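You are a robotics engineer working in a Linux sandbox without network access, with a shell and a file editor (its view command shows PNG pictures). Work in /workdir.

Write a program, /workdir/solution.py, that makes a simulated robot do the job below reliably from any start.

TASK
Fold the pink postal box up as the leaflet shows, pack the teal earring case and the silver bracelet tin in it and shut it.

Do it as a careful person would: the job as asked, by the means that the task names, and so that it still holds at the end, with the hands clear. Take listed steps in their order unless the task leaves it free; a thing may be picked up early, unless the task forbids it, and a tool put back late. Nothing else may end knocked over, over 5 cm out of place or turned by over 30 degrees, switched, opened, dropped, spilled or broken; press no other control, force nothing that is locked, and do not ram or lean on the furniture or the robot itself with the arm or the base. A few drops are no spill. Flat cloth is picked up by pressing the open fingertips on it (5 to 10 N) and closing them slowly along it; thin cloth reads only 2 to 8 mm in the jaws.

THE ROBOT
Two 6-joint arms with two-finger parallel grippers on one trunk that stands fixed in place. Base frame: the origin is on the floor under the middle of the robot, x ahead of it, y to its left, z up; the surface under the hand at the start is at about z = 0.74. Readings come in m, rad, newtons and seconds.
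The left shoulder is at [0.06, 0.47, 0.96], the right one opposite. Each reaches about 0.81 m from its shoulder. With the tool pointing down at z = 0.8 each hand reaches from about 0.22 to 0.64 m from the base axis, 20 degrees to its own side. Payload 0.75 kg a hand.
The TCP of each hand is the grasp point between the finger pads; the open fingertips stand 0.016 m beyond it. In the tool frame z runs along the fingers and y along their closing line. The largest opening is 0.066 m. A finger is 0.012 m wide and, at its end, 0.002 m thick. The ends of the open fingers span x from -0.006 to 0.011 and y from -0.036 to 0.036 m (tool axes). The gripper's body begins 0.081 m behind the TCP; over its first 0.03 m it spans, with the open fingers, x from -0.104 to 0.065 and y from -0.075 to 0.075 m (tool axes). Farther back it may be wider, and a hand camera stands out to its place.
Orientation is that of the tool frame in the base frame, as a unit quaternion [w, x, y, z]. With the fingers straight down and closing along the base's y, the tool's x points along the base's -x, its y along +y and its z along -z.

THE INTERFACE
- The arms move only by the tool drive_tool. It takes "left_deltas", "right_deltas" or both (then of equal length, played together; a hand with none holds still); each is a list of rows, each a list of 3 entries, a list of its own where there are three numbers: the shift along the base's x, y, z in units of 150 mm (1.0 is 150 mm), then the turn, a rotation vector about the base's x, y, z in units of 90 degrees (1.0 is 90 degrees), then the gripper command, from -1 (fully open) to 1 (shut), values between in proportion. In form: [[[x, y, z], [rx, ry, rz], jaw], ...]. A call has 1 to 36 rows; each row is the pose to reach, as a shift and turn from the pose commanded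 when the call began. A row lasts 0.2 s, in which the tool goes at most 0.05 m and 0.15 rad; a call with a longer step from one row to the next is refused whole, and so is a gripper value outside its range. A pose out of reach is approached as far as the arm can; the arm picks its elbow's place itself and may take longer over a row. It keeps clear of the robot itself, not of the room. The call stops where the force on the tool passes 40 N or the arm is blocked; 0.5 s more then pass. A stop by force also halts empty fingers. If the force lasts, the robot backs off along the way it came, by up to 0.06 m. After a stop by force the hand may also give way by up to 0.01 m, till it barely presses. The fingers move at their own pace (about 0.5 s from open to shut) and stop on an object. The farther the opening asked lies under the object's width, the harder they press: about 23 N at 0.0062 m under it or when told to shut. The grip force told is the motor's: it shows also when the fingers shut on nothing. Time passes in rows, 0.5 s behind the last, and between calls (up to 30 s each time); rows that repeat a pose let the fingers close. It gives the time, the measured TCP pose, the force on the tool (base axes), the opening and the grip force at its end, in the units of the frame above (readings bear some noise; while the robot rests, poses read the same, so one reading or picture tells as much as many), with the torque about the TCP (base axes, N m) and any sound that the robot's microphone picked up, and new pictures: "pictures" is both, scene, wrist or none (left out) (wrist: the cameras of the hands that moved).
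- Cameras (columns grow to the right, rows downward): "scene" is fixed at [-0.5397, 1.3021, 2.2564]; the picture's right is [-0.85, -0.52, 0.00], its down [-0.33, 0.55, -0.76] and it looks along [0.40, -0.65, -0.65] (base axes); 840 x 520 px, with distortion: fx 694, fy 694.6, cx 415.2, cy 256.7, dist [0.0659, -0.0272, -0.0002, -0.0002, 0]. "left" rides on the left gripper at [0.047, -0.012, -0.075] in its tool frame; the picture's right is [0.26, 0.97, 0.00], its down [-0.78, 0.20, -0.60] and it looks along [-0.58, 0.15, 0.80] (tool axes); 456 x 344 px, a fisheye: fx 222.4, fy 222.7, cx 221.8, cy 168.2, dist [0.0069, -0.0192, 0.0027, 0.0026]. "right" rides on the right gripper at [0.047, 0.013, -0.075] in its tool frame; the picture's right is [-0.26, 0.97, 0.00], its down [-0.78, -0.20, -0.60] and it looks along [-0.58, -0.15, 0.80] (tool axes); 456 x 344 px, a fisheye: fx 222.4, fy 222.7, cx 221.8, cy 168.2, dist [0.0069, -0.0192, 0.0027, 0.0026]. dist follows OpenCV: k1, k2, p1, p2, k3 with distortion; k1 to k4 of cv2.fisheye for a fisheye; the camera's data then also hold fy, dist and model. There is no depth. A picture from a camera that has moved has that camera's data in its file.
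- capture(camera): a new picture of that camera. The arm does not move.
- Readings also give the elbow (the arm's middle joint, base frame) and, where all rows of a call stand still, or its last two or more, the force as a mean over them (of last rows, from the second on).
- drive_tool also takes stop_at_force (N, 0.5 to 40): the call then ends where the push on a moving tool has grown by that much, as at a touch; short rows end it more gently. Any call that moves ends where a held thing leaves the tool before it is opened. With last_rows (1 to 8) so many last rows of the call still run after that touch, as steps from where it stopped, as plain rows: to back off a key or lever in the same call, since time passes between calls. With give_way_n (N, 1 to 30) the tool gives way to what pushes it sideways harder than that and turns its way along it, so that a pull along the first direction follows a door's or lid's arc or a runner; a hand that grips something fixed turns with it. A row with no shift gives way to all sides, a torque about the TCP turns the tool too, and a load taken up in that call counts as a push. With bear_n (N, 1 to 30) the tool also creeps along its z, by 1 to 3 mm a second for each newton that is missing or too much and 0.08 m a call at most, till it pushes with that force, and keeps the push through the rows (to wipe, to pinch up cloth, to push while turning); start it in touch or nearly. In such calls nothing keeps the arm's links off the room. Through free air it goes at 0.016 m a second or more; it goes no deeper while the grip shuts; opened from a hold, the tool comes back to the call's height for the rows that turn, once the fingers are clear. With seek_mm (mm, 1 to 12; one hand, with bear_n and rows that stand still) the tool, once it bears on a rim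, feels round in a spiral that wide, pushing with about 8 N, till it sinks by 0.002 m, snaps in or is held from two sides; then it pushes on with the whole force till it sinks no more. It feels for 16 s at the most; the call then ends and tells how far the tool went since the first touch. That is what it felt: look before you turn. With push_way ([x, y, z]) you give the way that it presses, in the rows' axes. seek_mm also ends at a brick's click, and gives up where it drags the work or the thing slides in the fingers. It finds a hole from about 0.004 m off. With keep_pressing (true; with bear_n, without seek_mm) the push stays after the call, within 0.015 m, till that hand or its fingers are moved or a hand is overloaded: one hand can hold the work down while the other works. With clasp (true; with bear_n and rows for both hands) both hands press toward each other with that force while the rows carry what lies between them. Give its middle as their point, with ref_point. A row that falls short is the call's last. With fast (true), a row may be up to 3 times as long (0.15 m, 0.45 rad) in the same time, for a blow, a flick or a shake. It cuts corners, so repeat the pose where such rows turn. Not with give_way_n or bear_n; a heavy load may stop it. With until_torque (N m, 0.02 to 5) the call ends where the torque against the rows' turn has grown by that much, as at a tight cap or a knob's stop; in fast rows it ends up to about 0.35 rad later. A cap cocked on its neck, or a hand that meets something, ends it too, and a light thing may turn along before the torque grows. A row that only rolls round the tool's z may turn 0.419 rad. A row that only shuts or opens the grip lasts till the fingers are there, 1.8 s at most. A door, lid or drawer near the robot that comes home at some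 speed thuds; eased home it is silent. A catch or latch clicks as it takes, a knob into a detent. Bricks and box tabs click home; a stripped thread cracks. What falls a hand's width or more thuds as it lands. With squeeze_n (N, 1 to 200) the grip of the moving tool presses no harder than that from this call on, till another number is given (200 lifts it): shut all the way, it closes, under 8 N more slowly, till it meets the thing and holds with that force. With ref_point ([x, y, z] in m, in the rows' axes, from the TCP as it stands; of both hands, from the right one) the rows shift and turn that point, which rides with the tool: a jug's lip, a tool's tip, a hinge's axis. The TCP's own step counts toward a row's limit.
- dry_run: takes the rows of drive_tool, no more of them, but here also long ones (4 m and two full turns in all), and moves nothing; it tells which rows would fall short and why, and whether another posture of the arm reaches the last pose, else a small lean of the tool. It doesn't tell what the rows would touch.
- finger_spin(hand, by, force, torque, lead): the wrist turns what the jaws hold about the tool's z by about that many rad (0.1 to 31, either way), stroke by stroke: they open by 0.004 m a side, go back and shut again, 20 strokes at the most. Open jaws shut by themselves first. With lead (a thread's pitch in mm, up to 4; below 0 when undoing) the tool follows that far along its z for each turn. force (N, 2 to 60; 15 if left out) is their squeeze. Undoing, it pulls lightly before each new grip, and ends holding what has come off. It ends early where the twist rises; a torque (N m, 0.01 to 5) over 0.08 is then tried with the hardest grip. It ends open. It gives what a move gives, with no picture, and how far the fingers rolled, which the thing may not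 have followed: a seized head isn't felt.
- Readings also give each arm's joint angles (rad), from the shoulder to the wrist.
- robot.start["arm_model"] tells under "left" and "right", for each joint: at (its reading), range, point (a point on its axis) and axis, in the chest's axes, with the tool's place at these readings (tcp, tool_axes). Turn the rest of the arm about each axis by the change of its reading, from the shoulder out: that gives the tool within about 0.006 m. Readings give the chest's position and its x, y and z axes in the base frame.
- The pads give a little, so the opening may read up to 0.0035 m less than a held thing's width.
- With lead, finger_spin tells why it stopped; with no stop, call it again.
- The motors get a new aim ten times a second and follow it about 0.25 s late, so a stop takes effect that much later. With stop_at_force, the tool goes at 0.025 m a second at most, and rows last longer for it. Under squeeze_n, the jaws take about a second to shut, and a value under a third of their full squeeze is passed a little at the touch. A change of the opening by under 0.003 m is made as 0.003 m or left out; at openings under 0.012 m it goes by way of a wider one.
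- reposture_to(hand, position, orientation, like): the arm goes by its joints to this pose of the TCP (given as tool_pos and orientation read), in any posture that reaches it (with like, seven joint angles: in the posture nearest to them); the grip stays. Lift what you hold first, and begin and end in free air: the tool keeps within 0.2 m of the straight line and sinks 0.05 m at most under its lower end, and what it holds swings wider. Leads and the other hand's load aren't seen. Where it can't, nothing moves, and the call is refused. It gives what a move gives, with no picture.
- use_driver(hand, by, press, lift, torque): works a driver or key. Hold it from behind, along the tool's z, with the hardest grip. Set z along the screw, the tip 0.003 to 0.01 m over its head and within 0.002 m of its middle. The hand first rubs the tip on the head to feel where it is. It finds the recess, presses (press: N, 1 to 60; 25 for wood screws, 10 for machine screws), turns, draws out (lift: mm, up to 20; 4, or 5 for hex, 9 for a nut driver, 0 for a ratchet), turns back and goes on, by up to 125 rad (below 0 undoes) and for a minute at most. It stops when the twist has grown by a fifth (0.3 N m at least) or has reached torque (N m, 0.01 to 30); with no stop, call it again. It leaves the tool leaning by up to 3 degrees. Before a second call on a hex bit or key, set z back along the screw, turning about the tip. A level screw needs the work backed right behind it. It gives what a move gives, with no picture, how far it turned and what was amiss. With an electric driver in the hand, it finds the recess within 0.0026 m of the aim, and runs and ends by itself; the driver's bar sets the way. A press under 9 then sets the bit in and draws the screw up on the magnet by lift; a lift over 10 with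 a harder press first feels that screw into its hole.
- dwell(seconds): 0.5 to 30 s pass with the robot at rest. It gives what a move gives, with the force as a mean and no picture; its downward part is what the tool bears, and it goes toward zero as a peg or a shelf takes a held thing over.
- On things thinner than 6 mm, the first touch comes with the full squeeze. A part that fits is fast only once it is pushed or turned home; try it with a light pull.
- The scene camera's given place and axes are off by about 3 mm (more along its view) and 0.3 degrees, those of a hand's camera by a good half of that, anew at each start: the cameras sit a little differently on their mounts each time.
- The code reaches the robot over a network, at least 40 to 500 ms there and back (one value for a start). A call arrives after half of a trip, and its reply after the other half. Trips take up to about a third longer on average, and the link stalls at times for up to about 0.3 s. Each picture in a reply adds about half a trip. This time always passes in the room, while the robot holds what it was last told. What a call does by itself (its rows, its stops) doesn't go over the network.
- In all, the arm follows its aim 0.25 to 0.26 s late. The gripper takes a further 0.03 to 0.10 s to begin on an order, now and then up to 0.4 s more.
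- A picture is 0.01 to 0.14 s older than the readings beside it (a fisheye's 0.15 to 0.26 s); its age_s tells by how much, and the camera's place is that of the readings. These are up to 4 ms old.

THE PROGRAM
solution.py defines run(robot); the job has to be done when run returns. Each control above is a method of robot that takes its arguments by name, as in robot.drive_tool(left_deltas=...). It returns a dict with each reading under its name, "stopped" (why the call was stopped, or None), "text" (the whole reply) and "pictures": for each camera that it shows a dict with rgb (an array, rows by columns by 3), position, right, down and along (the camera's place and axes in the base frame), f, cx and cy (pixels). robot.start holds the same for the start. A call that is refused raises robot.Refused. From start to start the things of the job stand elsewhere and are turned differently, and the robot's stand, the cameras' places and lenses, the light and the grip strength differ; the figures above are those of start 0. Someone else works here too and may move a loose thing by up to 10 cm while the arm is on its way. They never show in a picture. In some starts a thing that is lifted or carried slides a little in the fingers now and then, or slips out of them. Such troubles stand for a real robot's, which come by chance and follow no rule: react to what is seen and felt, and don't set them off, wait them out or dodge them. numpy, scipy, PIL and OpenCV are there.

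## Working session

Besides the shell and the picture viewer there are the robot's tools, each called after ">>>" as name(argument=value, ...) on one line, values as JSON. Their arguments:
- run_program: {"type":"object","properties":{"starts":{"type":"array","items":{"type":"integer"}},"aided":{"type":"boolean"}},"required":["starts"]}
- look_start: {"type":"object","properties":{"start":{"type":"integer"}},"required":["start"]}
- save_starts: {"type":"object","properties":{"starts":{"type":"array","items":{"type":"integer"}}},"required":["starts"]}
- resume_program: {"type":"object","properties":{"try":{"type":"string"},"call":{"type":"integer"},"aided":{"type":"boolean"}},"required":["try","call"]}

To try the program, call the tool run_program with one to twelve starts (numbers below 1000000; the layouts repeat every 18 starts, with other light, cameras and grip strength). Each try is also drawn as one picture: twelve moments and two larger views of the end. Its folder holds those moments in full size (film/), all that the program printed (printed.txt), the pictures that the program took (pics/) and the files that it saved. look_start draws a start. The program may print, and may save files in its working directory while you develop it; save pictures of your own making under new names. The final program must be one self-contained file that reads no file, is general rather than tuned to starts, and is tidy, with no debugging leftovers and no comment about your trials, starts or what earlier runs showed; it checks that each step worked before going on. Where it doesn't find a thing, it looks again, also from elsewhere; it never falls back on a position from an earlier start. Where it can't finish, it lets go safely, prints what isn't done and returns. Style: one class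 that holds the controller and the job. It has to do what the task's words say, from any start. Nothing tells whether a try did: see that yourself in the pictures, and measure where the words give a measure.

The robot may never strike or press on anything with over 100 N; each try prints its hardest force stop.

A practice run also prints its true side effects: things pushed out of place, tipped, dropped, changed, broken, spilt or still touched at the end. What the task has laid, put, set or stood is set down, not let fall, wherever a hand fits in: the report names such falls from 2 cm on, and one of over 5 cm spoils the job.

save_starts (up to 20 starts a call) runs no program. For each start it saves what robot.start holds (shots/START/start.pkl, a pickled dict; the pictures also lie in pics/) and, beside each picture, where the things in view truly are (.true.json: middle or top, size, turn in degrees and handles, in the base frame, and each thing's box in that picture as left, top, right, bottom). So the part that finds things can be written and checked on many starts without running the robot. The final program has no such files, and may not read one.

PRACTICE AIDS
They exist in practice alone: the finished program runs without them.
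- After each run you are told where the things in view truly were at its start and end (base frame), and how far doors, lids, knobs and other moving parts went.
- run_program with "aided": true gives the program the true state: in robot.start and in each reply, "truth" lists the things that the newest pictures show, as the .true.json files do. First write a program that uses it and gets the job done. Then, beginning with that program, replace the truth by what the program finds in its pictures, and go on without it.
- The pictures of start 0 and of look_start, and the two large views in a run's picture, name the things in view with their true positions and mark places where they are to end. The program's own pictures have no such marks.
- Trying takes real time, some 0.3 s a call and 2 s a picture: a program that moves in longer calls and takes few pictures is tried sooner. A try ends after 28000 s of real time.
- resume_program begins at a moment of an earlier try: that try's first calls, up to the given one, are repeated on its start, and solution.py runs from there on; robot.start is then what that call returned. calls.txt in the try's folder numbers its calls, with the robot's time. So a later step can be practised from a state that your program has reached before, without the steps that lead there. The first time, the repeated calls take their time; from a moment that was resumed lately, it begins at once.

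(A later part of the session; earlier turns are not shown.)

```bash
cd /workdir && cat src/e_look.py src/e_pack.py
```

```text
    # ---------------------------------------------------------------- seeing

    def camera(self, h, q, c=None):
        c = self.calib[h] if c is None else c
        return self.true_pose(h, q, c) @ self.mount[h] @ nudge(c[14:])

    def view(self, h):
        """What hand h's camera shows now, with the robot masked out."""
        pic = (self.now.get('pictures') or {}).get(h) or self.call('capture', camera=h)['pictures'][h]
        q, g = self.ik(h, camera_pose(pic) @ inv(self.mount[h])), OTHER[h]
        view = View(pic, self.camera(h, q), h, q)
        fingers = [apply(self.true_pose(h, q), (FINGER + EY * self.now[h + '_grip_width'] / 2) * [1, k, 1]) for k in (1, -1)]
        balls = list(zip(*self.balls(g, self.tool(g), self.now[g + '_grip_width'])))
        balls += [((PLATFORM[1][0] - x, y, np.mean(PLATFORM, 0)[2]), .025) for x in (.025, .06, .1) for y in np.arange(-.6, .61, .025)]
        if self.load:
            balls.append((apply(self.tool(self.load.hand) @ inv(self.load.grip), EZ * ITEM_HEIGHT / 2), .032))
        view.hide_robot(fingers, *map(np.array, zip(*balls)))
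        return view

    @staticmethod
    def match_box(views, angles, middle, span, yaws, cell):
        pieces = [apply(f, o) for f, o in zip(panel_frames(angles).values(), FINE_OUTLINES)]
        return match(views, [(lambda view: view.card, TABLE, pieces)], middle, span, yaws, cell, .03,
                     views[0].T[:3, 3] - [*middle, TABLE])

    def match_near(self, view, angles, span, turns):
        return self.match_box([view], angles, self.box[:2, 3], span, heading(self.box) + np.radians(np.linspace(-turns, turns, 17)), .004)[0]

    @staticmethod
    def match_leaflet(views):
        """The leaflet is known by its rows of pink drawings and its foot, whose middle is its place."""
        rows = ((.045, (-.1, .1), .07), (.135, (-.15, -.05, .05, .15), .055), (.215, (-.15, -.05, .05, .15), .055))
        layers = [(lambda view: view.card, TABLE + v * np.cos(LEAFLET_LEAN),
                   [oblong(u, v * np.sin(LEAFLET_LEAN), size, .035) for u in us]) for v, us, size in rows]
        layers.append((lambda view: -2 * view.wood, TABLE, [oblong(0, .03, LEAFLET[0], .06)]))
        return match(views, layers, (.55, 0), (.4, .65), np.radians(np.arange(-180, 0, 3)), .007, .025)

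    @staticmethod
    def match_pad(views):
        layers = [(quality, TABLE + PAD[2], [oblong(0, 0, *PAD[:2])])
                  for quality in (lambda view: np.where(view.dark, 1, -view.wood), lambda view: view.teal)]
        return match(views, layers, (.55, 0), (.33, .65), np.radians(np.arange(0, 180, 4)), .005, .025)

    @staticmethod
    def match_desk(views):
        rim = [piece for k in (-.5, .5) for piece in (oblong(k * DESK[0], 0, .008, DESK[1]), oblong(0, k * DESK[1], DESK[0], .008))]
        return match(views, [(View.edginess, TABLE, rim)], (.6, 0), (.25, .45), np.radians(np.arange(-60, 61)), .007, .025)

    def survey(self):
        """Find the blank, the leaflet and the pad, and learn the arms' errors from views of the blank."""
        self.sync({h: self.ik(h, raised(T, max(0, 1.08 - T[2, 3]))) for h in HANDS for T in [self.reading(h)]})
        views = []
        for gazes in (((.3, .22, 20, 28), (.28, .19, 0, 0), (.3, .42, -25, 20), (.3, .42, 0, 0)),
                      ((.36, .45, 40, 10), (.4, .3, -50, 0), (.22, .25, -10, -8), (.3, .42, -10, 35))):
            for x, y, yaw, tilt in gazes:
                aims = {h: pose((x, -SIDE[h] * y, 1.1), turn(EZ, -SIDE[h] * yaw) @ turn(-EY, tilt) @ DOWN) for h in HANDS}
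                self.play({h: self.swing(h, [self.ik(h, T)], OPEN) for h, T in aims.items()}, pictures='wrist')
                views += [self.view(h) for h in HANDS]
            self.box, contrast = self.match_box(views, self.angles, (.45, 0), (.3, .55), np.radians(np.arange(0, 360, 5)), .008)
            if contrast > .5 and self.match_pad(views)[1] > .25 and self.match_leaflet(views)[1] > .25:
                break
        if contrast < .3:
            raise Stuck('the blank is not to be seen')
        self.calibrate([sighting for view in views for sighting in self.sight(view, .006)])
        self.mark_out(views, .035)
        self.study()
        known = self.mark_out(views, .008)
        desk, contrast = self.match_desk(views + [view for view, *_ in self.sightings.pop()[1]])
        self.note('desk', desk[:2, 3].round(3), np.degrees(heading(desk)).round(), round(contrast, 2))
        if contrast > .05 and (np.abs(apply(inv(desk), known))[:, :2] < np.divide(DESK, 2) + .015).all():
            self.desk = ConvexHull(np.r_[known, apply(desk, oblong(0, 0, *np.subtract(DESK, .05)))][:, :2]).equations
        for view in views[-2:]:
            self.lens[view.hand], view.cover = view, view.hidden

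    def mark_out(self, views, margin):
        """Note what the hands and the box must keep off. Returns points that must be on the desk."""
        for view in views:
            view.T = self.camera(view.hand, view.q)
        (self.pad, _), (leaflet, contrast) = self.match_pad(views), self.match_leaflet(views)
        self.note('marks', self.pad, _, leaflet, contrast)
        self.blocks['pad'] = self.pad, -np.r_[PAD[:2], 0] / 2 - margin / 2, np.r_[PAD[:2], .054] / 2 + margin / 2
        corners = [apply(self.box, oblong(0, 0, .19, .14)), apply(self.box, np.outer((-.13, .17), EY)), apply(self.pad, oblong(0, 0, *PAD[:2]))]
        if contrast > .2:
            half = LEAFLET[0] / 2
            self.blocks['leaflet'] = leaflet @ pose(R=rot(-EX * LEAFLET_LEAN)), \
                np.array([-half, 0, 0]) - margin, np.array([half, .17, LEAFLET[1]]) + margin
            corners.append(apply(leaflet, oblong(0, .05, 2 * half, .1)))
        self.desk = ConvexHull(np.concatenate(corners)[:, :2]).equations
        return np.concatenate(corners)

    def viewpoints(self, target, distances):
        """Hand poses (box frame) whose camera has the target in the clear part of its picture."""
        tilt, azimuth, roll, distance = np.array(list(product((5, 20, 35, 50), range(0, 360, 30), range(0, 360, 30), distances))).T
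        R = turn(EZ, azimuth) @ turn(EY, tilt) @ DOWN @ turn(EZ, roll)
        T = pose(target - R @ unit([-.35, 0, 1]) * distance[:, None], R)
        return self.task(np.stack([T, raised(T, -.03)], 1), np.zeros(len(T)), np.full(2, OPEN), [{}, {}], 0)

    def study(self):
        """Calibrate on close views of the flat blank from postures that differ much; it must lie still meanwhile."""
        for _ in range(3):
            sightings, spots = [], self.viewpoints(np.array([0, .03, 0]), (.13, .16, .2))
            for h in HANDS:
                self.park(OTHER[h])
                i, cost = self.ranked(h, self.box, spots)
                poses = self.box @ spots.paths[i[cost < cost[0] + 1], 0]
                q, chosen = self.ik(h, poses) * [2, 2, 2, 1, 1, .5], [0]
                for _ in range(6):
                    chosen.append(np.linalg.norm(q[:, None] - q[chosen], axis=2).min(1).argmax())
                for k in sorted(chosen, key=lambda k: q[k, 5]):
                    self.travel(h, poses[k], OPEN, pictures='wrist')
                    sightings += self.sight(self.view(h), .004)
            if sightings:
                view, seen, _ = max(sightings[:4], key=lambda sighting: np.linalg.det(sighting[2]))
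                self.travel(view.hand, self.true_pose(view.hand, view.q), OPEN, pictures='wrist')
                again = self.sight(self.view(view.hand), .004)
                shift = [gap(v.T @ inv(s), view.T @ inv(seen))[:2] for v, s, _ in again]
                self.note('still', shift, [s[0].hand[0] for s in sightings])
                if again and np.linalg.norm(shift) < .005:
                    return self.calibrate(sightings)
            for h in HANDS:
                self.park(h)
            self.box = self.match_box([self.view(h) for h in HANDS], self.angles, self.box[:2, 3], .15,
                                      heading(self.box) + np.radians(np.arange(-45, 46, 3)), .006)[0]
        raise Stuck('the blank cannot be measured')

    def sight(self, view, off):
        """Where the flat blank shows a view's camera to have stood (box frame), and the weight of that."""
        doubt = np.r_[[1e-5] * (len(NAMES) + 2), [off] * 3, [6 * off] * 3]
        fit = max((fit_box([view], box, self.angles, doubt) for box in (self.box, self.match_near(view, self.angles, .05, 9))),
                  key=lambda fit: fit.score)
        self.note('sight', view, fit)
        if fit.share < .6 or fit.count < 40:
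            return []
        seen = inv(fit.box) @ fit.cameras[0]
        floor = np.array([.0007] * 3 + [.002] * 3) * max(1, seen[2, 3] / .25) ** 2
        spread = np.linalg.inv(fit.info[-6:, -6:] - .99 * np.diag(doubt[-6:] ** -2)) + np.diag(floor ** 2)
        return [(view, seen, np.linalg.inv(np.linalg.cholesky(spread)))]

    def calibrate(self, sightings):
        """Fit the errors of both arms, and the blank's place, to the sightings of this and of earlier places."""
        self.sightings.append((self.box, sightings))
        scale = np.r_[CALIB_DOUBT, CALIB_DOUBT, [.05, .05, .2] * len(self.sightings)]

        def unpack(x):
            steps = (x * scale)[40:].reshape(-1, 3)
            return dict(zip(HANDS, (x * scale)[:40].reshape(2, 20))), [slid(box, s) for (box, _), s in zip(self.sightings, steps)]

        def errors(x):
            calib, boxes = unpack(x)
            return np.concatenate([x] + [weight @ gap(self.camera(view.hand, view.q, calib[view.hand]), box @ seen)
                                         for box, (_, group) in zip(boxes, self.sightings) for view, seen, weight in group])

        fit = least_squares(errors, np.zeros(len(scale)), loss='soft_l1', f_scale=2, max_nfev=12)
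        self.calib, boxes = unpack(fit.x)
        self.box = boxes[-1]
        self.note('calib', fit.fun[len(scale):])

    def doubt(self, slack, loose, views=0):
        """How far the box's place, its angles and the cameras may be off."""
        angles = [12 if name in loose else 2 if self.angles[name] and name not in self.locked else .01 for name in LINKS]
        return np.r_[slack, slack, 6 * slack, np.radians(angles), ([.0015] * 3 + [.007] * 3) * views]

    @staticmethod
    def try_angles(views, best, name, low, high, doubt):
        for guess in np.linspace(low, high, int((high - low) / 20) + 2):
            if abs(guess - best.angles[name]) > 12:
                best = max(best, fit_box(views, best.box, {**best.angles, name: guess}, doubt), key=lambda fit: fit.score)
        return best

    def estimate(self, views, box, angles, slack, wary=False):
        """The box's pose and angles that fit the views best. Loose creases are tried over their whole range;
        so are, if wary, those that move a panel whose edges do not show where they should."""
        doubt = self.doubt(slack, self.loose, len(views))
        best = fit_box(views, box, angles, doubt)
        for name, (low, high) in self.loose.items():
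            best = self.try_angles(views, best, name, low, high, doubt)
        for name in LINKS if wary and best.share > .5 else ():
            moved = [panel for panel in best.misfits if name in lineage(panel)]
            if moved and name not in self.locked:
                fit = self.try_angles(views, best, name, -30 * ('ear' in name), 100, self.doubt(slack, [name, *moved, *self.loose], len(views)))
                self.note('wary', name, round(fit.score - best.score), round(fit.angles[name]))
                best = fit if fit.score > best.score + 12 else best
        rolled = best.angles['top'] + best.angles['inner']       # two creases too close to be told apart
        best.angles.update(top=rolled / 2, inner=rolled / 2)
        return best

    def look(self, h, slack=.004):
        """Take the box's pose as hand h sees it; that cancels what is left of the arm's error."""
        view = self.view(h)
        fit = self.estimate([view], self.box, self.angles, slack)
        self.note('look', [view], fit)
        if fit.share < .55:
            other = self.estimate([view], self.match_near(view, self.angles, .13, 40), self.angles, .01)
            self.note('other', round(other.share, 2), round(other.score - fit.score), gap(other.box, self.box)[:2].round(3))
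            if other.share > fit.share + .15 and other.score > fit.score + 25 and np.linalg.norm(gap(other.box, self.box)) > .015 \
                    or fit.share < .25 and fit.count > 40 * fit.share and len(self.mishaps[h]) < 2:
                raise Stuck('the box is not where it was')
        if fit.share > .3:
            self.box = view.T @ inv(fit.cameras[0]) @ fit.box
            self.angles.update({name: fit.angles[name] for name in self.loose})

    def overlook(self, distances, hands):
        """Views of the hands from where the box's place and its loose creases show best."""
        frames, known = box_frames(self.box, self.angles), np.diag(self.doubt(.002, self.loose) ** -2.)
        middles = {name: apply(f, o.mean(0)) for name, f, o in zip(NAMES, frames, FINE_OUTLINES)}
        spots = self.viewpoints(apply(inv(self.box), np.mean([middles[name] for name in ['floor', *self.loose]], 0)), distances)
        for h in hands:
            self.let_go(h)
        order = sorted(hands, key=lambda h: self.tool(h)[2, 3])
        for h in order:
            i, cost = (a[:500:8] for a in self.ranked(h, self.box, spots))
            poses, infos = self.box @ spots.paths[i, 0], []
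            if h == order[-1]:
                cost = cost + 4 * self.crowding(h, poses[:, None], OPEN, OTHER[h], self.tool(OTHER[h])[None], OPEN)[:, 0]
            for T in poses:
                *_, ends, J, _ = self.lens[h].slopes(frames, T @ self.mount[h])
                infos.append(known + (J.T * np.where(ends, .1, .03)) @ J)
            k = np.argmax(np.linalg.slogdet(infos)[1] - 3 * cost - .4 * np.abs(self.ik(h, poses) - self.aim[h]).max(1))
            self.travel(h, poses[k], OPEN)
            known = infos[k]
        return [self.view(h) for h in hands]

    def inspect(self, slack=.008, hands=HANDS):
        """Measure the box's place and angles afresh; look again from farther off where it does not show as thought."""
        for distances in ((.16, .21), (.26, .31), (.2, .36)):
            views = self.overlook(distances, hands)
            fit = self.estimate(views, self.box, self.angles, slack, True)
            if fit.share < .7:
                fit = max([fit] + [self.estimate(views, self.match_near(view, angles, .13, 40), angles, .01, True)
                                   for view in views for angles in (self.angles, self.former)], key=lambda fit: fit.score)
            self.note('inspect', views, fit)
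            if fit.share > .4:
                self.box, self.angles = fit.box, {name: a if abs(a) > 2.5 else 0. for name, a in fit.angles.items()}
            if fit.share > .6:
                self.loose = {}
                return
        raise Stuck('the box cannot be made out')

    # ---------------------------------------------------------------- packing

    def ground(self, P):
        """Height of what lies under points: the box's floor, the pad or the desk."""
        on = [(np.abs(apply(inv(T), P))[..., :2] < half).all(-1)
              for T, half in ((self.box, (.085, .06)), (self.pad, np.divide(PAD[:2], 2)))]
        return TABLE + np.select(on, (CARD, PAD[2]), 0)

    def locate(self, name, view, span):
        """Take an item's pose from a view, if it shows there."""
        (yaws, looks), T = ITEMS[name], self.items.get(name, self.pad)
        for reach, cell in ((span, .002), (.014, .0008)):
            top = self.ground(T[:3, 3]) + ITEM_HEIGHT
            T, contrast = match([view], [(quality, top, pieces) for quality, pieces in looks], T[:2, 3], reach,
                                np.radians(yaws), cell, .004)
        self.note('locate', name, view, T, contrast)
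        if contrast > .35:
            self.items[name] = raised(T, self.ground(T[:3, 3]) - TABLE)
            self.blocks[name] = self.items[name], -np.r_[ITEM_WIDTH, ITEM_WIDTH, 0] / 2, np.r_[ITEM_WIDTH / 2, ITEM_WIDTH / 2, ITEM_HEIGHT]
        return contrast > .35

    def find(self, name):
        """Look for an item where it was last, then round that place from farther off. Returns the hand that sees it."""
        last = self.items.get(name, self.pad)[:3, 3]
        for distance, offset in [(.22, 0), (.32, 0)] + [(.28, reach * way) for reach in (.09, .2) for way in CIRCLE[::6]]:
            spots = self.viewpoints(apply(inv(self.box), last + offset), (distance,))
            slant = np.linalg.norm(apply(self.box @ spots.paths[:, 0], self.mount['left'][:3, 3])[:, :2] - (last + offset)[:2], axis=1)
            plan = self.choose(self.box, spots._replace(costs=spots.costs + (3 * slant / distance) ** 2))
            if plan.cost < 12:
                self.travel(plan.hand, self.box @ spots.paths[plan.path, 0], OPEN, pictures='wrist')
                view = self.view(plan.hand)
                if {other: self.locate(other, view, .3) for other in ITEMS if other not in self.packed}[name]:
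                    return plan.hand
        raise Stuck(f'the {name} is not to be seen')

    def handling(self, places, grips, costs, touching):
        """Task of coming down with each of the grips on each of the places (item poses in the box frame)."""
        T = (places[:, None] @ grips).reshape(-1, 4, 4)
        return self.task(np.stack([raised(T, .07), T], 1), costs.ravel(), np.full(2, OPEN), [{}, {}], touching)

    def pack(self, name):
        """Set an item down on the box's floor. One that is gripped more aslant than the box allows
        comes down on an edge and turns flat between the fingers."""
        self.blocks.pop('pad', None)
        if self.stowed(name):
            return
        del self.blocks[name]
        lean, ramp = np.array(list(product(range(-50, 51, 10), (0, -7, 7)))).T
        grips = by_tip(EZ * (3 + np.abs(ramp[:, None]) / 2) * MM, turn(EX, ramp) @ DOWN @ turn(EY, lean))
        turns = pose(R=turn(EZ, np.arange(0, 360, 90 if len(ITEMS[name][0]) > 1 else 15)))
        slant = (lean / 50) ** 2 + (ramp / 5) ** 2
        take = self.handling(inv(self.box) @ self.items[name] @ turns, grips, np.zeros((len(turns), len(grips))), .02)
        h = self.choose(self.box, take).hand
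        effort = np.full((len(turns), len(grips)), 99.)
        order, cost = self.ranked(h, self.box, take)
        effort.flat[take.picks[order]] = cost
        change = effort.min(0) + ((lean[:, None] - lean) / 17) ** 2 + 99 * (ramp[:, None] != ramp)
        beside = [-np.sign(T[0, 3]) * np.clip(ITEM_WIDTH + .011 - abs(T[0, 3]), BERTH, .046) for T in self.packed.values()]
        places = np.array([pose((x, .003, CARD), turn(EZ, yaw)) for yaw in (0, 180) for x in beside or (-BERTH, BERTH)])
        put = self.handling(places, grips, np.tile(change.min(1) + slant, (len(places), 1)), .02)
        put = put._replace(hands=[h], costs=put.costs - put.costs.min())
        path = self.arrange(put).path
        place, j = divmod(put.picks[path], len(grips))
        x = places[place, 0, 3]
        k = change[j].argmin()
        self.note('pack', h, lean[k], lean[j], ramp[k], effort.min(0)[k])
        if effort[:, k].min() > 12:
            raise Stuck(f'the {name} is out of reach')
        self.park(OTHER[h])
        self.take(h, name, turns[effort[:, k].argmin()] @ grips[k])
        self.travel(h, self.box @ raised(put.paths[path, 1], .11), pictures='wrist')
        self.look(h)
        self.set_down(h, self.box @ put.paths[path, 1], grips[j], abs(lean[k] - lean[j]), self.box[:3, 0] * (np.sign(x) * BERTH - x))
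        self.stowed(name)

    def stowed(self, name):
        """Look for an item, and count it as packed if it lies on the box's floor, clear of the wings' and the flap's way."""
        h = self.find(name)
        if np.linalg.norm((self.items[name] - self.box)[:2, 3]) < .08:
            self.look(h)
        T = inv(self.box) @ self.items[name]
        if (np.abs(T[:2, 3] - (0, .006)) < (.041, .021)).all():
            self.packed[name] = T
            del self.blocks[name]
        return name in self.packed

    def take(self, h, name, grip):
        """Look at an item from just above it, grip it and lift it."""
        before = self.items[name]
        self.travel(h, raised(before @ grip, .07), OPEN, pictures='wrist')
        seen = self.locate(name, self.view(h), .05)
        self.blocks.pop(name, None)
        off = gap(self.items[name], before)
        off[5] = (off[5] + np.pi / 4) % (np.pi / 2) - np.pi / 4
        if not seen or np.linalg.norm(off[:2]) > .02 or abs(off[5]) > .25:
            raise Stuck(f'the {name} is not where it was')
        T = shifted(before, off) @ grip
        self.move(h, raised(T, .025))
        self.settle(h)
        self.move(h, T, .04)
        self.settle(h, 2 * MM, 1)
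        self.move(h, T, .3, 0., rest=5)
        self.show('grip', h)
        if abs(self.now[h + '_grip_width'] - ITEM_WIDTH) > .008:
            raise Stuck(f'the {name} is not in the fingers')
        self.load = Load(h, name, T, grip)
        self.move(h, raised(T, .04))

    def set_down(self, h, T, grip, tilt=0, shift=np.zeros(3)):
        """Lower the load to the hand pose T, press it flat, shift it just above the ground and let it go."""
        self.move(h, raised(T, .012 + ITEM_WIDTH * np.sin(np.radians(tilt)) / 2))
        self.settle(h)
        if self.now[h + '_grip_width'] < ITEM_WIDTH - .012:
            raise Stuck(f'the {self.load.name} has slipped out')
        self.move(h, T, .02, push=(0, 0, -3 - tilt / 6), rest=4)
        if np.linalg.norm(shift) > .002:
            ways, T = (raised(T, .003), pose(shift) @ raised(T, .003)), pose(shift) @ T
            self.follow(h, [(U, 0., np.zeros(3)) for U in ways] + [(T, 0., -2 * EZ)], .02, 3)
        self.show('down', h)
        self.items[self.load.name], self.load = T @ inv(grip), None
        self.move(h, T, .3, self.now[h + '_grip_width'] + .008, rest=4)
        self.show('free', h)
        self.move(h, raised(T, .11))

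    def put_back(self):
        """Set what a hand still holds down where it was taken; what has fallen is sought under the hand."""
        h, name, source, grip = self.load
        if self.now[h + '_grip_width'] > ITEM_WIDTH - .012:
            self.move(h, raised(self.tool(h), .03), width=0.)
            self.travel(h, raised(source, .05))
            self.set_down(h, source, grip)
        else:
            self.items[name], self.load = slid(self.tool(h) @ inv(grip)), None
            self.move(h, raised(self.tool(h), .08), width=OPEN)
```

```bash
cd /workdir && cat src/e_shut.py src/f_job.py src/z_run.py; cat dev/dev2.py; cat s.sh d.sh e.sh
```

```text
    # ---------------------------------------------------------------- shutting

    def touch(self, stroke, name, s, ramp, width=0., force=0., **angles):
        """Way with a fingertip on a panel's outer face, s mm from its crease, when the box has these angles."""
        F = inv(stroke.frame) @ panel_frames({**self.angles, **angles})[name]
        out, _, up = apply(F, np.array([s, 0, -1.5 if width else -3]) * MM) / MM
        return stroke.at(out, up, ramp, width, force * F[:3:2, 2], -1)

    def press_on(self, ways, speed=.06):
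        """Each hand goes to its way against a spring, and beyond it by nearly as much as it is held back now."""
        tracks = {}
        for h, (T, width, push) in ways.items():
            held = np.clip(.85 * (self.true_pose(h, self.aim[h]) - self.tool(h))[:3, 3], -.018, .018)
            steps = self.line(h, [(pose(held) @ self.box @ T, width, self.box[:3, :3] @ push)], speed)
            tracks[h] = steps + steps[-1:] * 2
        self.play(tracks)
        self.note('lack', *[h[0] + fmt((T - inv(self.box) @ self.tool(h))[:3, 3] / MM) for h, (T, *_) in ways.items()])
        self.show('push', h)

    def shut(self):
        """One hand pushes the lid over and backs the box; the other tucks the flap in and presses the lid home."""
        pusher = Stroke(CREASES['back'], (-15, 0, 15), (0,), range(-30, 31, 10))
        tucker = Stroke(CREASES['front'], (-15, 0, 15), (0, -8, 8))
        on_lid, on_flap, tucker.width = partial(self.touch, pusher, 'lid'), partial(self.touch, tucker, 'flap'), 0.

        def cup(lid):
            """One finger on the lid and the other behind the upright back wall."""
            span = (50 * np.cos(np.radians(lid)) + 10, 50 * np.sin(np.radians(lid)) + 1.5)
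            return on_lid(50, np.degrees(np.arctan2(*span)), np.hypot(*span), 4, back=90, lid=lid)

        back, lid, flap = (self.angles[name] for name in ('back', 'lid', 'flap'))
        states = [{'back': max(b, back), 'lid': min(max(l, lid), 50)} for b, l in ((45, 0), (60, 2), (75, 4), (88, 20))]

        def over():
            under = on_lid(110, 55, 20, back=back - 12)
            return [(under[0] @ pose(-.06 * EZ), *under[1:]), under, on_lid(92, 55, 20, back=back - 8)] + [
                on_lid(*way, **state) for way, state in zip(((80, 55, 20), (60, 55, 30, 1), (52, 58, 45, 2), (50, 60, 56, 4)), states)]

        half, home = {'back': 90, 'lid': 54}, {'back': 90, 'lid': 70, 'flap': 106}
        push = self.stroke_task(pusher, over() + [cup(54), cup(70)], [{}] * 3 + states + [half, home], .1)
        tuck = self.stroke_task(tucker, [tucker.at(3, 50, 50), on_flap(44, 35, **half, flap=flap - 12), on_flap(36, 35, **home)],
                                [half, half, home, {'back': 90, 'lid': 38}], .03)
        plan = self.arrange(push, tuck._replace(coupling=((pusher.grid[push.picks, :1] + tucker.grid[tuck.picks, 0]) / 10) ** 2))
        h, g = plan.hand, OTHER[plan.hand]
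        pusher.pick, tucker.pick = push.picks[plan.path], tuck.picks[plan.others[0]]
        self.note('shut', h, pusher.grid[pusher.pick], tucker.grid[tucker.pick])

        self.travel(g, self.box @ tucker.at(45, 110, 30)[0], OPEN, pictures='wrist')
        self.look(g)
        self.run_stroke(g, [tucker.at(20, 50, 50), tucker.at(4, 50, 50)], .1)
        self.settle(g, 2 * MM)
        self.push[g] = self.box[:3, 1] / 2
        self.travel(h, self.box @ over()[0][0], .02)
        self.loose.update(back=(60, 90), lid=(20, 65), flap=(40, 60))
        self.run_stroke(h, over()[1:4], rest=0)
        for way in over()[4:] + [cup(a) for a in (29, 38, 46, 54, 54)]:
            self.press_on({g: tucker.at(1.5, 50, 50), h: way})
        self.angles.update(back=89., lid=52.)
        self.run_stroke(g, [tucker.at(20, 50, 50)], .015, 0)
        self.show('free', h)
        self.run_stroke(g, [tucker.at(60, 60, 45), tucker.at(90, 130, 30)], .1, 0)
        for bent in (107, 111, 115):
            self.inspect(.006, [g])
            if self.angles['back'] < 80 or self.angles['lid'] < 33:
                raise Stuck('the lid does not come over')
            if self.angles['lid'] < 61:
                self.travel(g, self.box @ raised(on_flap(44, 35)[0], .04), 0.)
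                self.run_stroke(g, [on_flap(44, 35, flap=self.angles['flap'] - 12)])
                self.settle(g)
                for r, force, a in ((44, 1, 62), (42, 2, 85), (38, 3, bent)):
                    self.press_on({g: on_flap(r, 35, 0, force, flap=a)}, .04)
            else:
                self.travel(g, self.box @ tucker.at(40, 90, 35)[0], 0.)
                self.run_stroke(g, [tucker.at(10, 72, 35), on_flap(36, 35, 0, 3, flap=bent)], .04)
            self.loose.update(back=(85, 90), lid=(62, 78), flap=(55, 105))
            for lid in [a for a in (46, 52, 57, 62, 68, 73) if a > self.angles['lid']]:
                self.press_on({h: cup(lid), g: on_flap(min(38, 168 - 2 * lid), 35, 0, 3, lid=lid, flap=bent)})
            self.angles.update(lid=72., flap=100.)
            self.run_stroke(g, [tucker.at(30, 85, 35), tucker.at(70, 130, 30)], .08, 0)
            self.inspect(.006, [g])
            if self.angles['flap'] > 75 and self.bent('back', 'lid') > 153:
                break
            self.loose.update(back=(85, 90), lid=(40, 65), flap=(55, 75))
            self.press_on({h: cup(52)}, .04)
        else:
            raise Stuck('the flap does not go in')
        self.loose.update(back=(85, 90), lid=(55, 95), flap=(40, 100))
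        self.travel(g, self.box @ tucker.at(-22, 135, 30)[0], 0.)
        tucker.ramp = 30.
        self.press_home(g, tucker)
        self.show('down', g)
        self.run_stroke(h, [on_lid(55, 40, 60, back=70, lid=60), on_lid(100, 40, 60, back=55, lid=55)], .08, 0)
        self.run_stroke(g, [tucker.at(-22, 70), tucker.at(-10, 130)], .05, 0)

    def press_home(self, h, stroke):
        """Press the lid down a little at a time, but not against something that holds it back."""
        self.run_stroke(h, [stroke.at(-22, 95)], rest=0)
        for up, force, rest in ((72, 2, 2), (64, 3, 2), (59, 4, 2), (53, 6, 12)):
            self.run_stroke(h, [stroke.at(-22, up, push=(0, -force))], .03, rest)
            self.note('lag', up, round(self.tip(h, stroke)[1] - up), fmt(self.now[h + '_contact_force']))
            if self.tip(h, stroke)[1] > up + 9:
                break
        self.angles.update(lid=92., flap=86.)

    def press_lid(self):
        """Press home a lid whose flap is in."""
        stroke = Stroke(CREASES['front'], (-15, 0, 15), (10, 25, -5))
        task = self.stroke_task(stroke, [stroke.at(-22, up, width=0) for up in (110, 55)], [{}, {'lid': 90}], .03)
        plan = self.arrange(task)
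        h, stroke.pick, stroke.width = plan.hand, task.picks[plan.path], 0.
        self.travel(h, self.box @ stroke.at(-22, 135)[0], 0.)
        self.loose.update(back=(60, 90), lid=(55, 95))
        self.press_home(h, stroke)
        self.run_stroke(h, [stroke.at(-22, 70), stroke.at(-22, 130)], .05, 0)

    # ---------------------------------------------------------------- the job

    def recover(self):
        """After a stop: draw both hands back from the card and from each other, and make their commands known again."""
        with suppress(Stuck):
            self.sync({h: self.ik(h, self.reading(h)) for h in HANDS})
        for h in filter(self.held.get, HANDS):
            self.move(h, self.tool(h), push=-12 * EZ)
        for h in sorted(HANDS, key=self.held.get):
            T, self.held[h] = self.tool(h), False
            if self.load and self.load.hand == h:
                self.put_back()
            elif T[2, 3] < TABLE + .2:
                width = min(self.now[h + '_grip_width'] * 1.5 + .012, OPEN)
                self.follow(h, [(U, width, np.zeros(3)) for U in (T, T, raised(T @ pose(-.04 * EZ), .01), raised(T @ pose(-.06 * EZ), .06))])
            else:
                self.move(h, pose(.03 * unit((self.shoulder[h] - T[:3, 3]) * [1, 1, 0])) @ T)
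        self.sync(dict(self.aim))

    def attempt(self, what, action):
        """Whether an action ran to its end; if not, the hands are free again."""
        try:
            action()
            return True
        except Stuck as trouble:
            print(f'{what}: {trouble}')
        for h in HANDS:
            self.mishaps[h].append(inv(self.box) @ self.tool(h))
        for _ in range(3):
            try:
                self.recover()
                return False
            except Stuck as trouble:
                print(f'drawing back: {trouble}')
        raise Stuck('the hands do not come free')

    def achieve(self, what, done, action, tries=5):
        """Do a step, and do it again until it is seen to have worked."""
        self.mishaps = {h: [] for h in HANDS}
        for _ in range(tries):
            if done():
                return
            self.note('step', what)
            self.former = dict(self.angles)
            self.attempt(what, action)
            if not any(self.attempt('looking at the box', self.inspect) for _ in range(3)):
                raise Stuck('the box cannot be made out')
        if not done():
            raise Stuck(f'{what} did not work')

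    def steps(self):
        """The leaflet's steps: what is to be done, the test of it, and the action."""
        def reaches(least, *names):
            return lambda: self.bent(*names) >= least

        far = sorted(((1, '+'), (-1, '-')), key=lambda side: -side[0] * self.box[0, 0])
        for k, mark in far:
            spots = [(-k * x, y, 0) for x in (5, 30, 55) for y in (-40, -20, 0, 20, 40)]
            yield 'raising a side', reaches(84.5, 'side' + mark), \
                partial(self.fold_flap, 'side' + mark, (-40, -20, 0, 20, 40), spots, 89, 153)
        for (_, mark), (ear, least, goal, first) in product(far[::-1], (('back ear', 82, 90, 163), ('front ear', 78, 85, 155))):
            yield 'turning an ear in', reaches(least, ear + mark), partial(self.fold_ear, ear + mark, goal, first)
        lifted, rolled = (reaches(least, 'front', 'top', 'inner') for least in (11, 255))
        yield 'lifting the inner wall', lifted, self.lift_inner
        yield 'locking the inner wall', lambda: bool(self.locked), \
            lambda: self.pinch_front() if rolled() else self.roll_front() if lifted() else self.lift_inner()
        for k, mark in far:
            spots = [(-k * x, y, 0) for x in (-10, 20, 50) for y in (140, 160, 180, 200, 220)]
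            yield 'raising a wing', reaches(88, 'wing' + mark), partial(self.fold_flap, 'wing' + mark, [20 * k], spots, 95, 167)
        spots = [(x, y, 0) for x in (-30, 0, 30) for y in (135, 150, 165)]
        yield 'raising the flap', reaches(42, 'flap'), partial(self.fold_flap, 'flap', (-30, -15, 0, 15, 30), spots, 52, 104)
        yield 'raising the back wall', reaches(15, 'back'), self.raise_back
        for name in ITEMS:
            yield 'packing the ' + name, partial(self.packed.__contains__, name), partial(self.pack, name)
        yield 'shutting the lid', reaches(176, 'back', 'lid'), lambda: self.press_lid() if reaches(160, 'back', 'lid')() else self.shut()

    def work(self):
        undone = [('finding the blank',), ('folding, packing and shutting the box',)]
        try:
            if not any(self.attempt('finding the blank', self.survey) for _ in range(3)):
                raise Stuck('the blank is not found')
            undone = list(self.steps())
            while undone:
                self.achieve(*undone[0])
                del undone[0]
            print('The box is folded, packed and shut.')
        except Stuck as trouble:
            print(f'Given up: {trouble}. Not done:', ', '.join(step[0] for step in undone))
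        for clear in [self.recover] * bool(undone) + [partial(self.park, h) for h in HANDS]:
            try:
                clear()
            except Stuck as trouble:
                print(f'drawing back: {trouble}')


def run(robot):
    BoxPacker(robot).work()
import sys, pickle, os, glob, time, copy
SRC=''.join(open(f).read() for f in sorted(glob.glob('/workdir/src/[a-y]_*.py')))
_p=f'/tmp/_all_{os.getpid()}.py'; open(_p,'w').write(SRC)
exec(compile(SRC,_p,'exec'))
sys.path.insert(0,'/workdir/dev')
np.set_printoptions(suppress=True,precision=3,linewidth=200)
TN={'back wall':'back','front wall':'front','left side':'side-','right side':'side+','wall top':'top','inner wall':'inner','left back ear':'back ear-','right back ear':'back ear+','left front ear':'front ear-','right front ear':'front ear+','lid':'lid','lid flap':'flap','left lid wing':'wing-','right lid wing':'wing+'}
AB={'back ear-':'eB-','back ear+':'eB+','front ear-':'eF-','front ear+':'eF+','side-':'s-','side+':'s+','wing-':'w-','wing+':'w+'}
def flat_pose(x,y,yaw): return pose((x,y,TABLE),rot(EZ*yaw))
def fmt(v,n=0): return ','.join(f'{x:.{n}f}' for x in v)
class Dev(BoxPacker):
    """truth is only printed, never used"""
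    quiet=True; tpose=None; stepno=0
    def __init__(s,robot):
        s.log=[('start',{},robot.start,None)]; s.ncall=0; s.states={}; s.fits=[]; s.shown={}; s.t0=time.time()
        if robot.start.get('t',1)==0: super().__init__(robot)
        else: s.robot=robot; s.now=robot.start
        s.T={}; s.tang={}; s.upd(robot.start); s.out=open('detail.txt','w')
    def p(s,*a): print(*a,file=s.out,flush=True)
    def upd(s,r):
        if r.get('truth'):
            s.seen={}
            for t in r['truth']:
                n=t['name'].replace('pink postal box','').strip(); s.T[n]=t
                if n in TN: s.tang[TN[n]]=t['now']; s.seen[TN[n]]=t
            if len(s.seen)>=3: s.tpose=s.fitbox()
    def titems(s):
        return {k:pose(np.array(s.T[n]['centre'])-EZ*.009,turn(EZ,s.T[n]['yaw'])) for k,n in (('case','teal earring case'),('tin','silver bracelet tin'))}
    def fitbox(s):
        F=panel_frames(s.tang); A=np.array([F[n][:3,3] for n in s.seen]); B=np.array([t['pivot'] for t in s.seen.values()])
        a,b=A.mean(0),B.mean(0); A=A-a; B=B-b
        yaw=np.arctan2((A[:,0]*B[:,1]-A[:,1]*B[:,0]).sum(),(A[:,:2]*B[:,:2]).sum())
        p=b-rot(EZ*yaw)@a
        return flat_pose(p[0],p[1],yaw)
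    def call(s,name,**k):
        r=super().call(name,**k); s.ncall+=1; s.upd(r)
        for l in r.get('text','').split('\n'):
            if l and "stops so far" not in l and not l.startswith(('left_','right_','chest','t:','left joints','right joints')) and name!='capture': s.p('   >>',s.ncall,l[:150])
        s.log.append((name,{},{k:v for k,v in r.items() if k not in('pictures','truth')},dict(cmd=dict(s.cmd),tool={h:s.tool(h) for h in HANDS},box=s.box,tpose=s.tpose,tang=dict(s.tang),angles=dict(s.angles),n=s.ncall)))
        return r
    def save(s):
        s.states[s.ncall]=pickle.dumps({k:v for k,v in s.__dict__.items() if k not in('robot','log','states','sightings','lens','out','fits','t0')})
    def back(s,run,call,start=None):
        f=glob.glob(f'/workdir/runs/{run:03d}_start'+('*' if start is None else str(start)))[0]
        st=pickle.load(open(f+'/states.pkl','rb')); s.__dict__.update(pickle.loads(st[call])); s.now={k:v for k,v in s.now.items() if k!='pictures'}
        s.lens={h:s.unpack(v) for h,v in st['lens'].items()}; s.sightings=[]; s.__dict__.setdefault('packed',{}); s.bounds=np.maximum(s.limits[:, 0] + .02, [-9, -9, BEND + .3, -9, .15, -9]), s.limits[:, 1] - .02; s.__dict__.setdefault('mishaps',{h:[] for h in HANDS}); s.__dict__.setdefault('former',dict(s.angles)); s.__dict__.setdefault('locked',{n:89.6 for n in LINKS if n.startswith(('front','top','inner','side')) and s.clicks>1}); s.angles.update(s.locked)
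        for v in s.lens.values(): v.cover=v.hidden
    def auto(s,*cands):
        t=s.now['t']
        for run,start,call in cands:
            st=pickle.load(open(glob.glob(f'/workdir/runs/{run:03d}_start{start}')[0]+'/states.pkl','rb'))
            if abs(pickle.loads(st[call])['now']['t']-t)<1.5 and np.allclose(pickle.loads(st[call])['now']['left_tool_pos'],s.now['left_tool_pos'],atol=2e-3): return s.back(run,call,start)
        raise Exception(f'no state at t={t}')
    @staticmethod
    def pack_view(v): return (v.pic,v.T,v.hand,v.q,v.hidden)
    @staticmethod
    def unpack(p):
        v=View(*p[:4]); v.hidden=p[4]; v.cover|=v.hidden; return v
    def dump(s):
        for e in s.log[1:]: e[2].pop('pictures',None); e[2].pop('truth',None)
        s.states['lens']={h:s.pack_view(v) for h,v in s.lens.items()}
        pickle.dump((s.log,s.mount),open('log.pkl','wb')); pickle.dump(s.states,open('states.pkl','wb')); pickle.dump(s.fits,open('fits.pkl','wb'))
    def perr(s,B):
        if s.tpose is None: return ''
        d=gap(inv(s.tpose)@B,np.eye(4)); return f'{fmt(d[:3]*1e3)},{np.degrees(d[5]):.1f}'
    def note(s,what,*a):
        n=f'#{s.ncall}'
        if what=='step': s.save(); s.p(f'== {a[0]} {n} t={s.now["t"]:.0f} real={time.time()-s.t0:.0f}')
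        elif what=='plan': s.p(f'plan {a[0].hand} {a[0].cost:.1f} at {fmt(s.box[:2,3],2)},{np.degrees(heading(s.box))%360:.0f}')
        elif what=='stroke': s.p(f'  stroke {fmt(a[0])} hold {fmt(apply(a[1],EZ*TIP)[:2]*1e3)} z {fmt(a[1][:3,2],1)}')
        elif what=='slide': s.p(f'slide {n} {a[0].hand} {a[0].cost:.1f} by {fmt(a[1][:2],2)},{np.degrees(a[1][2]):.0f}')
        elif what=='route':
            if a[0]>1.5: s.p(f'  route {n} cost {a[0]:.1f}')
        elif what=='sight': s.p(f'  sight {a[0].hand[0]} {a[1].share:.2f} {a[1].count}'); s.fits.append(dict(what=what,n=s.ncall,views=[s.pack_view(a[0])],fit=a[1]._asdict(),tpose=s.tpose,tang=dict(s.tang)))
        elif what=='still': s.p('still',np.array(a[0])*1e3,''.join(a[1]))
        elif what=='calib': s.p(f'calib {n} rms {np.sqrt(np.mean(a[0]**2)):.2f} box {s.perr(s.box)}',*[h[0]+' '+fmt(np.degrees(s.calib[h][:6]),1) for h in HANDS])
        elif what=='marks': s.p(f'pad {fmt(a[0][:2,3],3)} {a[1]:.2f} leaflet {fmt(a[2][:2,3],3)},{np.degrees(heading(a[2])):.0f} {a[3]:.2f}')
        elif what in('look','inspect'):
            V,f=a; B=V[0].T@inv(f.cameras[0])@f.box if what=='look' else f.box
            ang=' '.join(f'{AB.get(k,k)}={v:.0f}'+(f'({s.tang[k]:.0f})' if k in s.tang else '')+('!' if abs(v-s.tang.get(k,v))>4 else '') for k,v in f.angles.items() if k in s.loose or what=='inspect' and abs(v-s.tang.get(k,v))>2.5)
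            s.p(f'  {what} {n} {V[0].hand[0] if what=="look" else ""} sh {f.share:.2f} n {f.count} err {s.perr(B)} {ang}')
            s.fits.append(dict(what=what,n=s.ncall,views=[s.pack_view(v) for v in V],fit=f._asdict(),tpose=s.tpose,tang=dict(s.tang),box=s.box,angles=dict(s.angles),loose=dict(s.loose)))
        elif what=='locate':
            t=s.T.get({'earring case':'teal earring case','bracelet tin':'silver bracelet tin'}[a[0]])
            s.p(f'  locate {n} {a[0][-4:]} {a[3]:.2f} at {fmt(a[2][:2,3],3)}',f"err {fmt((a[2][:2,3]-t['centre'][:2])*1e3)},{(np.degrees(heading(a[2]))-t['yaw']+45)%90-45:.0f}" if t else '')
            s.fits.append(dict(what=what,n=s.ncall,name=a[0],views=[s.pack_view(a[1])],T=a[2],contrast=a[3],truth=t))
        else: s.p(what,n,*a)
    def recover(s):
        import traceback; s.p('RECOVER',s.ncall,sys.exc_info()[1],[x.name for x in traceback.extract_tb(sys.exc_info()[2])[1:]]); super().recover()
    def show(s,label,h=None,y=0,cam=None):
        if s.quiet is True or s.quiet and label not in s.quiet or s.tpose is None: return
        for c in (cam or h or 'scene').split(): s.call('capture',camera=c)
        b=s.T.get('',{})
        txt=f"    {label:6s}#{s.ncall} box {s.perr(s.box)}"+(f" t{b['tilt']}" if b.get('tilt') else '')+' '+' '.join(f'{AB.get(k,k)}={v:.0f}' for k,v in s.tang.items() if abs(v-s.shown.get(k,0))>.8)
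        s.shown.update({k:v for k,v in s.tang.items() if abs(v-s.shown.get(k,0))>.8})
        if h:
            T=inv(s.tpose)@s.tool(h); x=(4.5-5.5*np.tanh(8*T[2,0]))*MM
            txt+=f" | {h[0]} {fmt(apply(T,[x,y,TIP])*1000,1)} F {fmt(s.box[:3,:3].T@s.now[h+'_contact_force'])} w{s.now[h+'_grip_width']*1000:.0f}"
        s.p(txt)
    def work(s):
        super().work(); s.save(); s.p('END',s.ncall,'t',s.now['t'],'real',round(time.time()-s.t0))
    def go(s,first=0,last=99,tries=5):
        for k,step in enumerate(s.steps()):
            if first<=k<=last: s.stepno=k; s.achieve(*step,tries=tries)
        s.save(); s.p('END',s.ncall,'t',s.now['t'],'real',round(time.time()-s.t0))
def main(robot,f):
    s=Dev(robot)
    try: f(s)
    except Stuck as e:
        import traceback; s.p('STUCK',s.ncall,e,[(x.name,x.lineno) for x in traceback.extract_tb(e.__traceback__)[2:]]); print('STUCK',e)
    finally: s.dump()
#!/bin/bash
for d in runs/$(printf %03d $1)_start*; do f=$d/detail.txt; echo "${d##*start}: $(grep '^==' $f | awk '{printf "%s ", substr($2,1,2) substr($4,1,2)}' | tr ' ' '\n' | uniq -c | awk '{printf "%s%s ",$2,$1}')| plans $(grep '^plan' $f | awk '$3>3{printf "%s ", $3}')| slides $(grep -c '^slide' $f) | $(grep END $f)"; done
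#!/bin/bash
# d.sh RUN [START] : detail of a run
d=$(ls -d /workdir/runs/$(printf %03d $1)_start${2:-*} | head -1); cut -c1-${W:-175} $d/detail.txt; tail -n 6 $d/printed.txt | cut -c1-200
#!/bin/bash
# e.sh RUN START FROMPATTERN [N lines]
./d.sh $1 $2 | grep -v "sight\|^wary\|^edge" | sed 's/top=90(8.)! inner=\(89\|90\)(9.)!//' | sed -n "/$3/,\$p" | head -${4:-60} | cut -c1-${W:-150}
```

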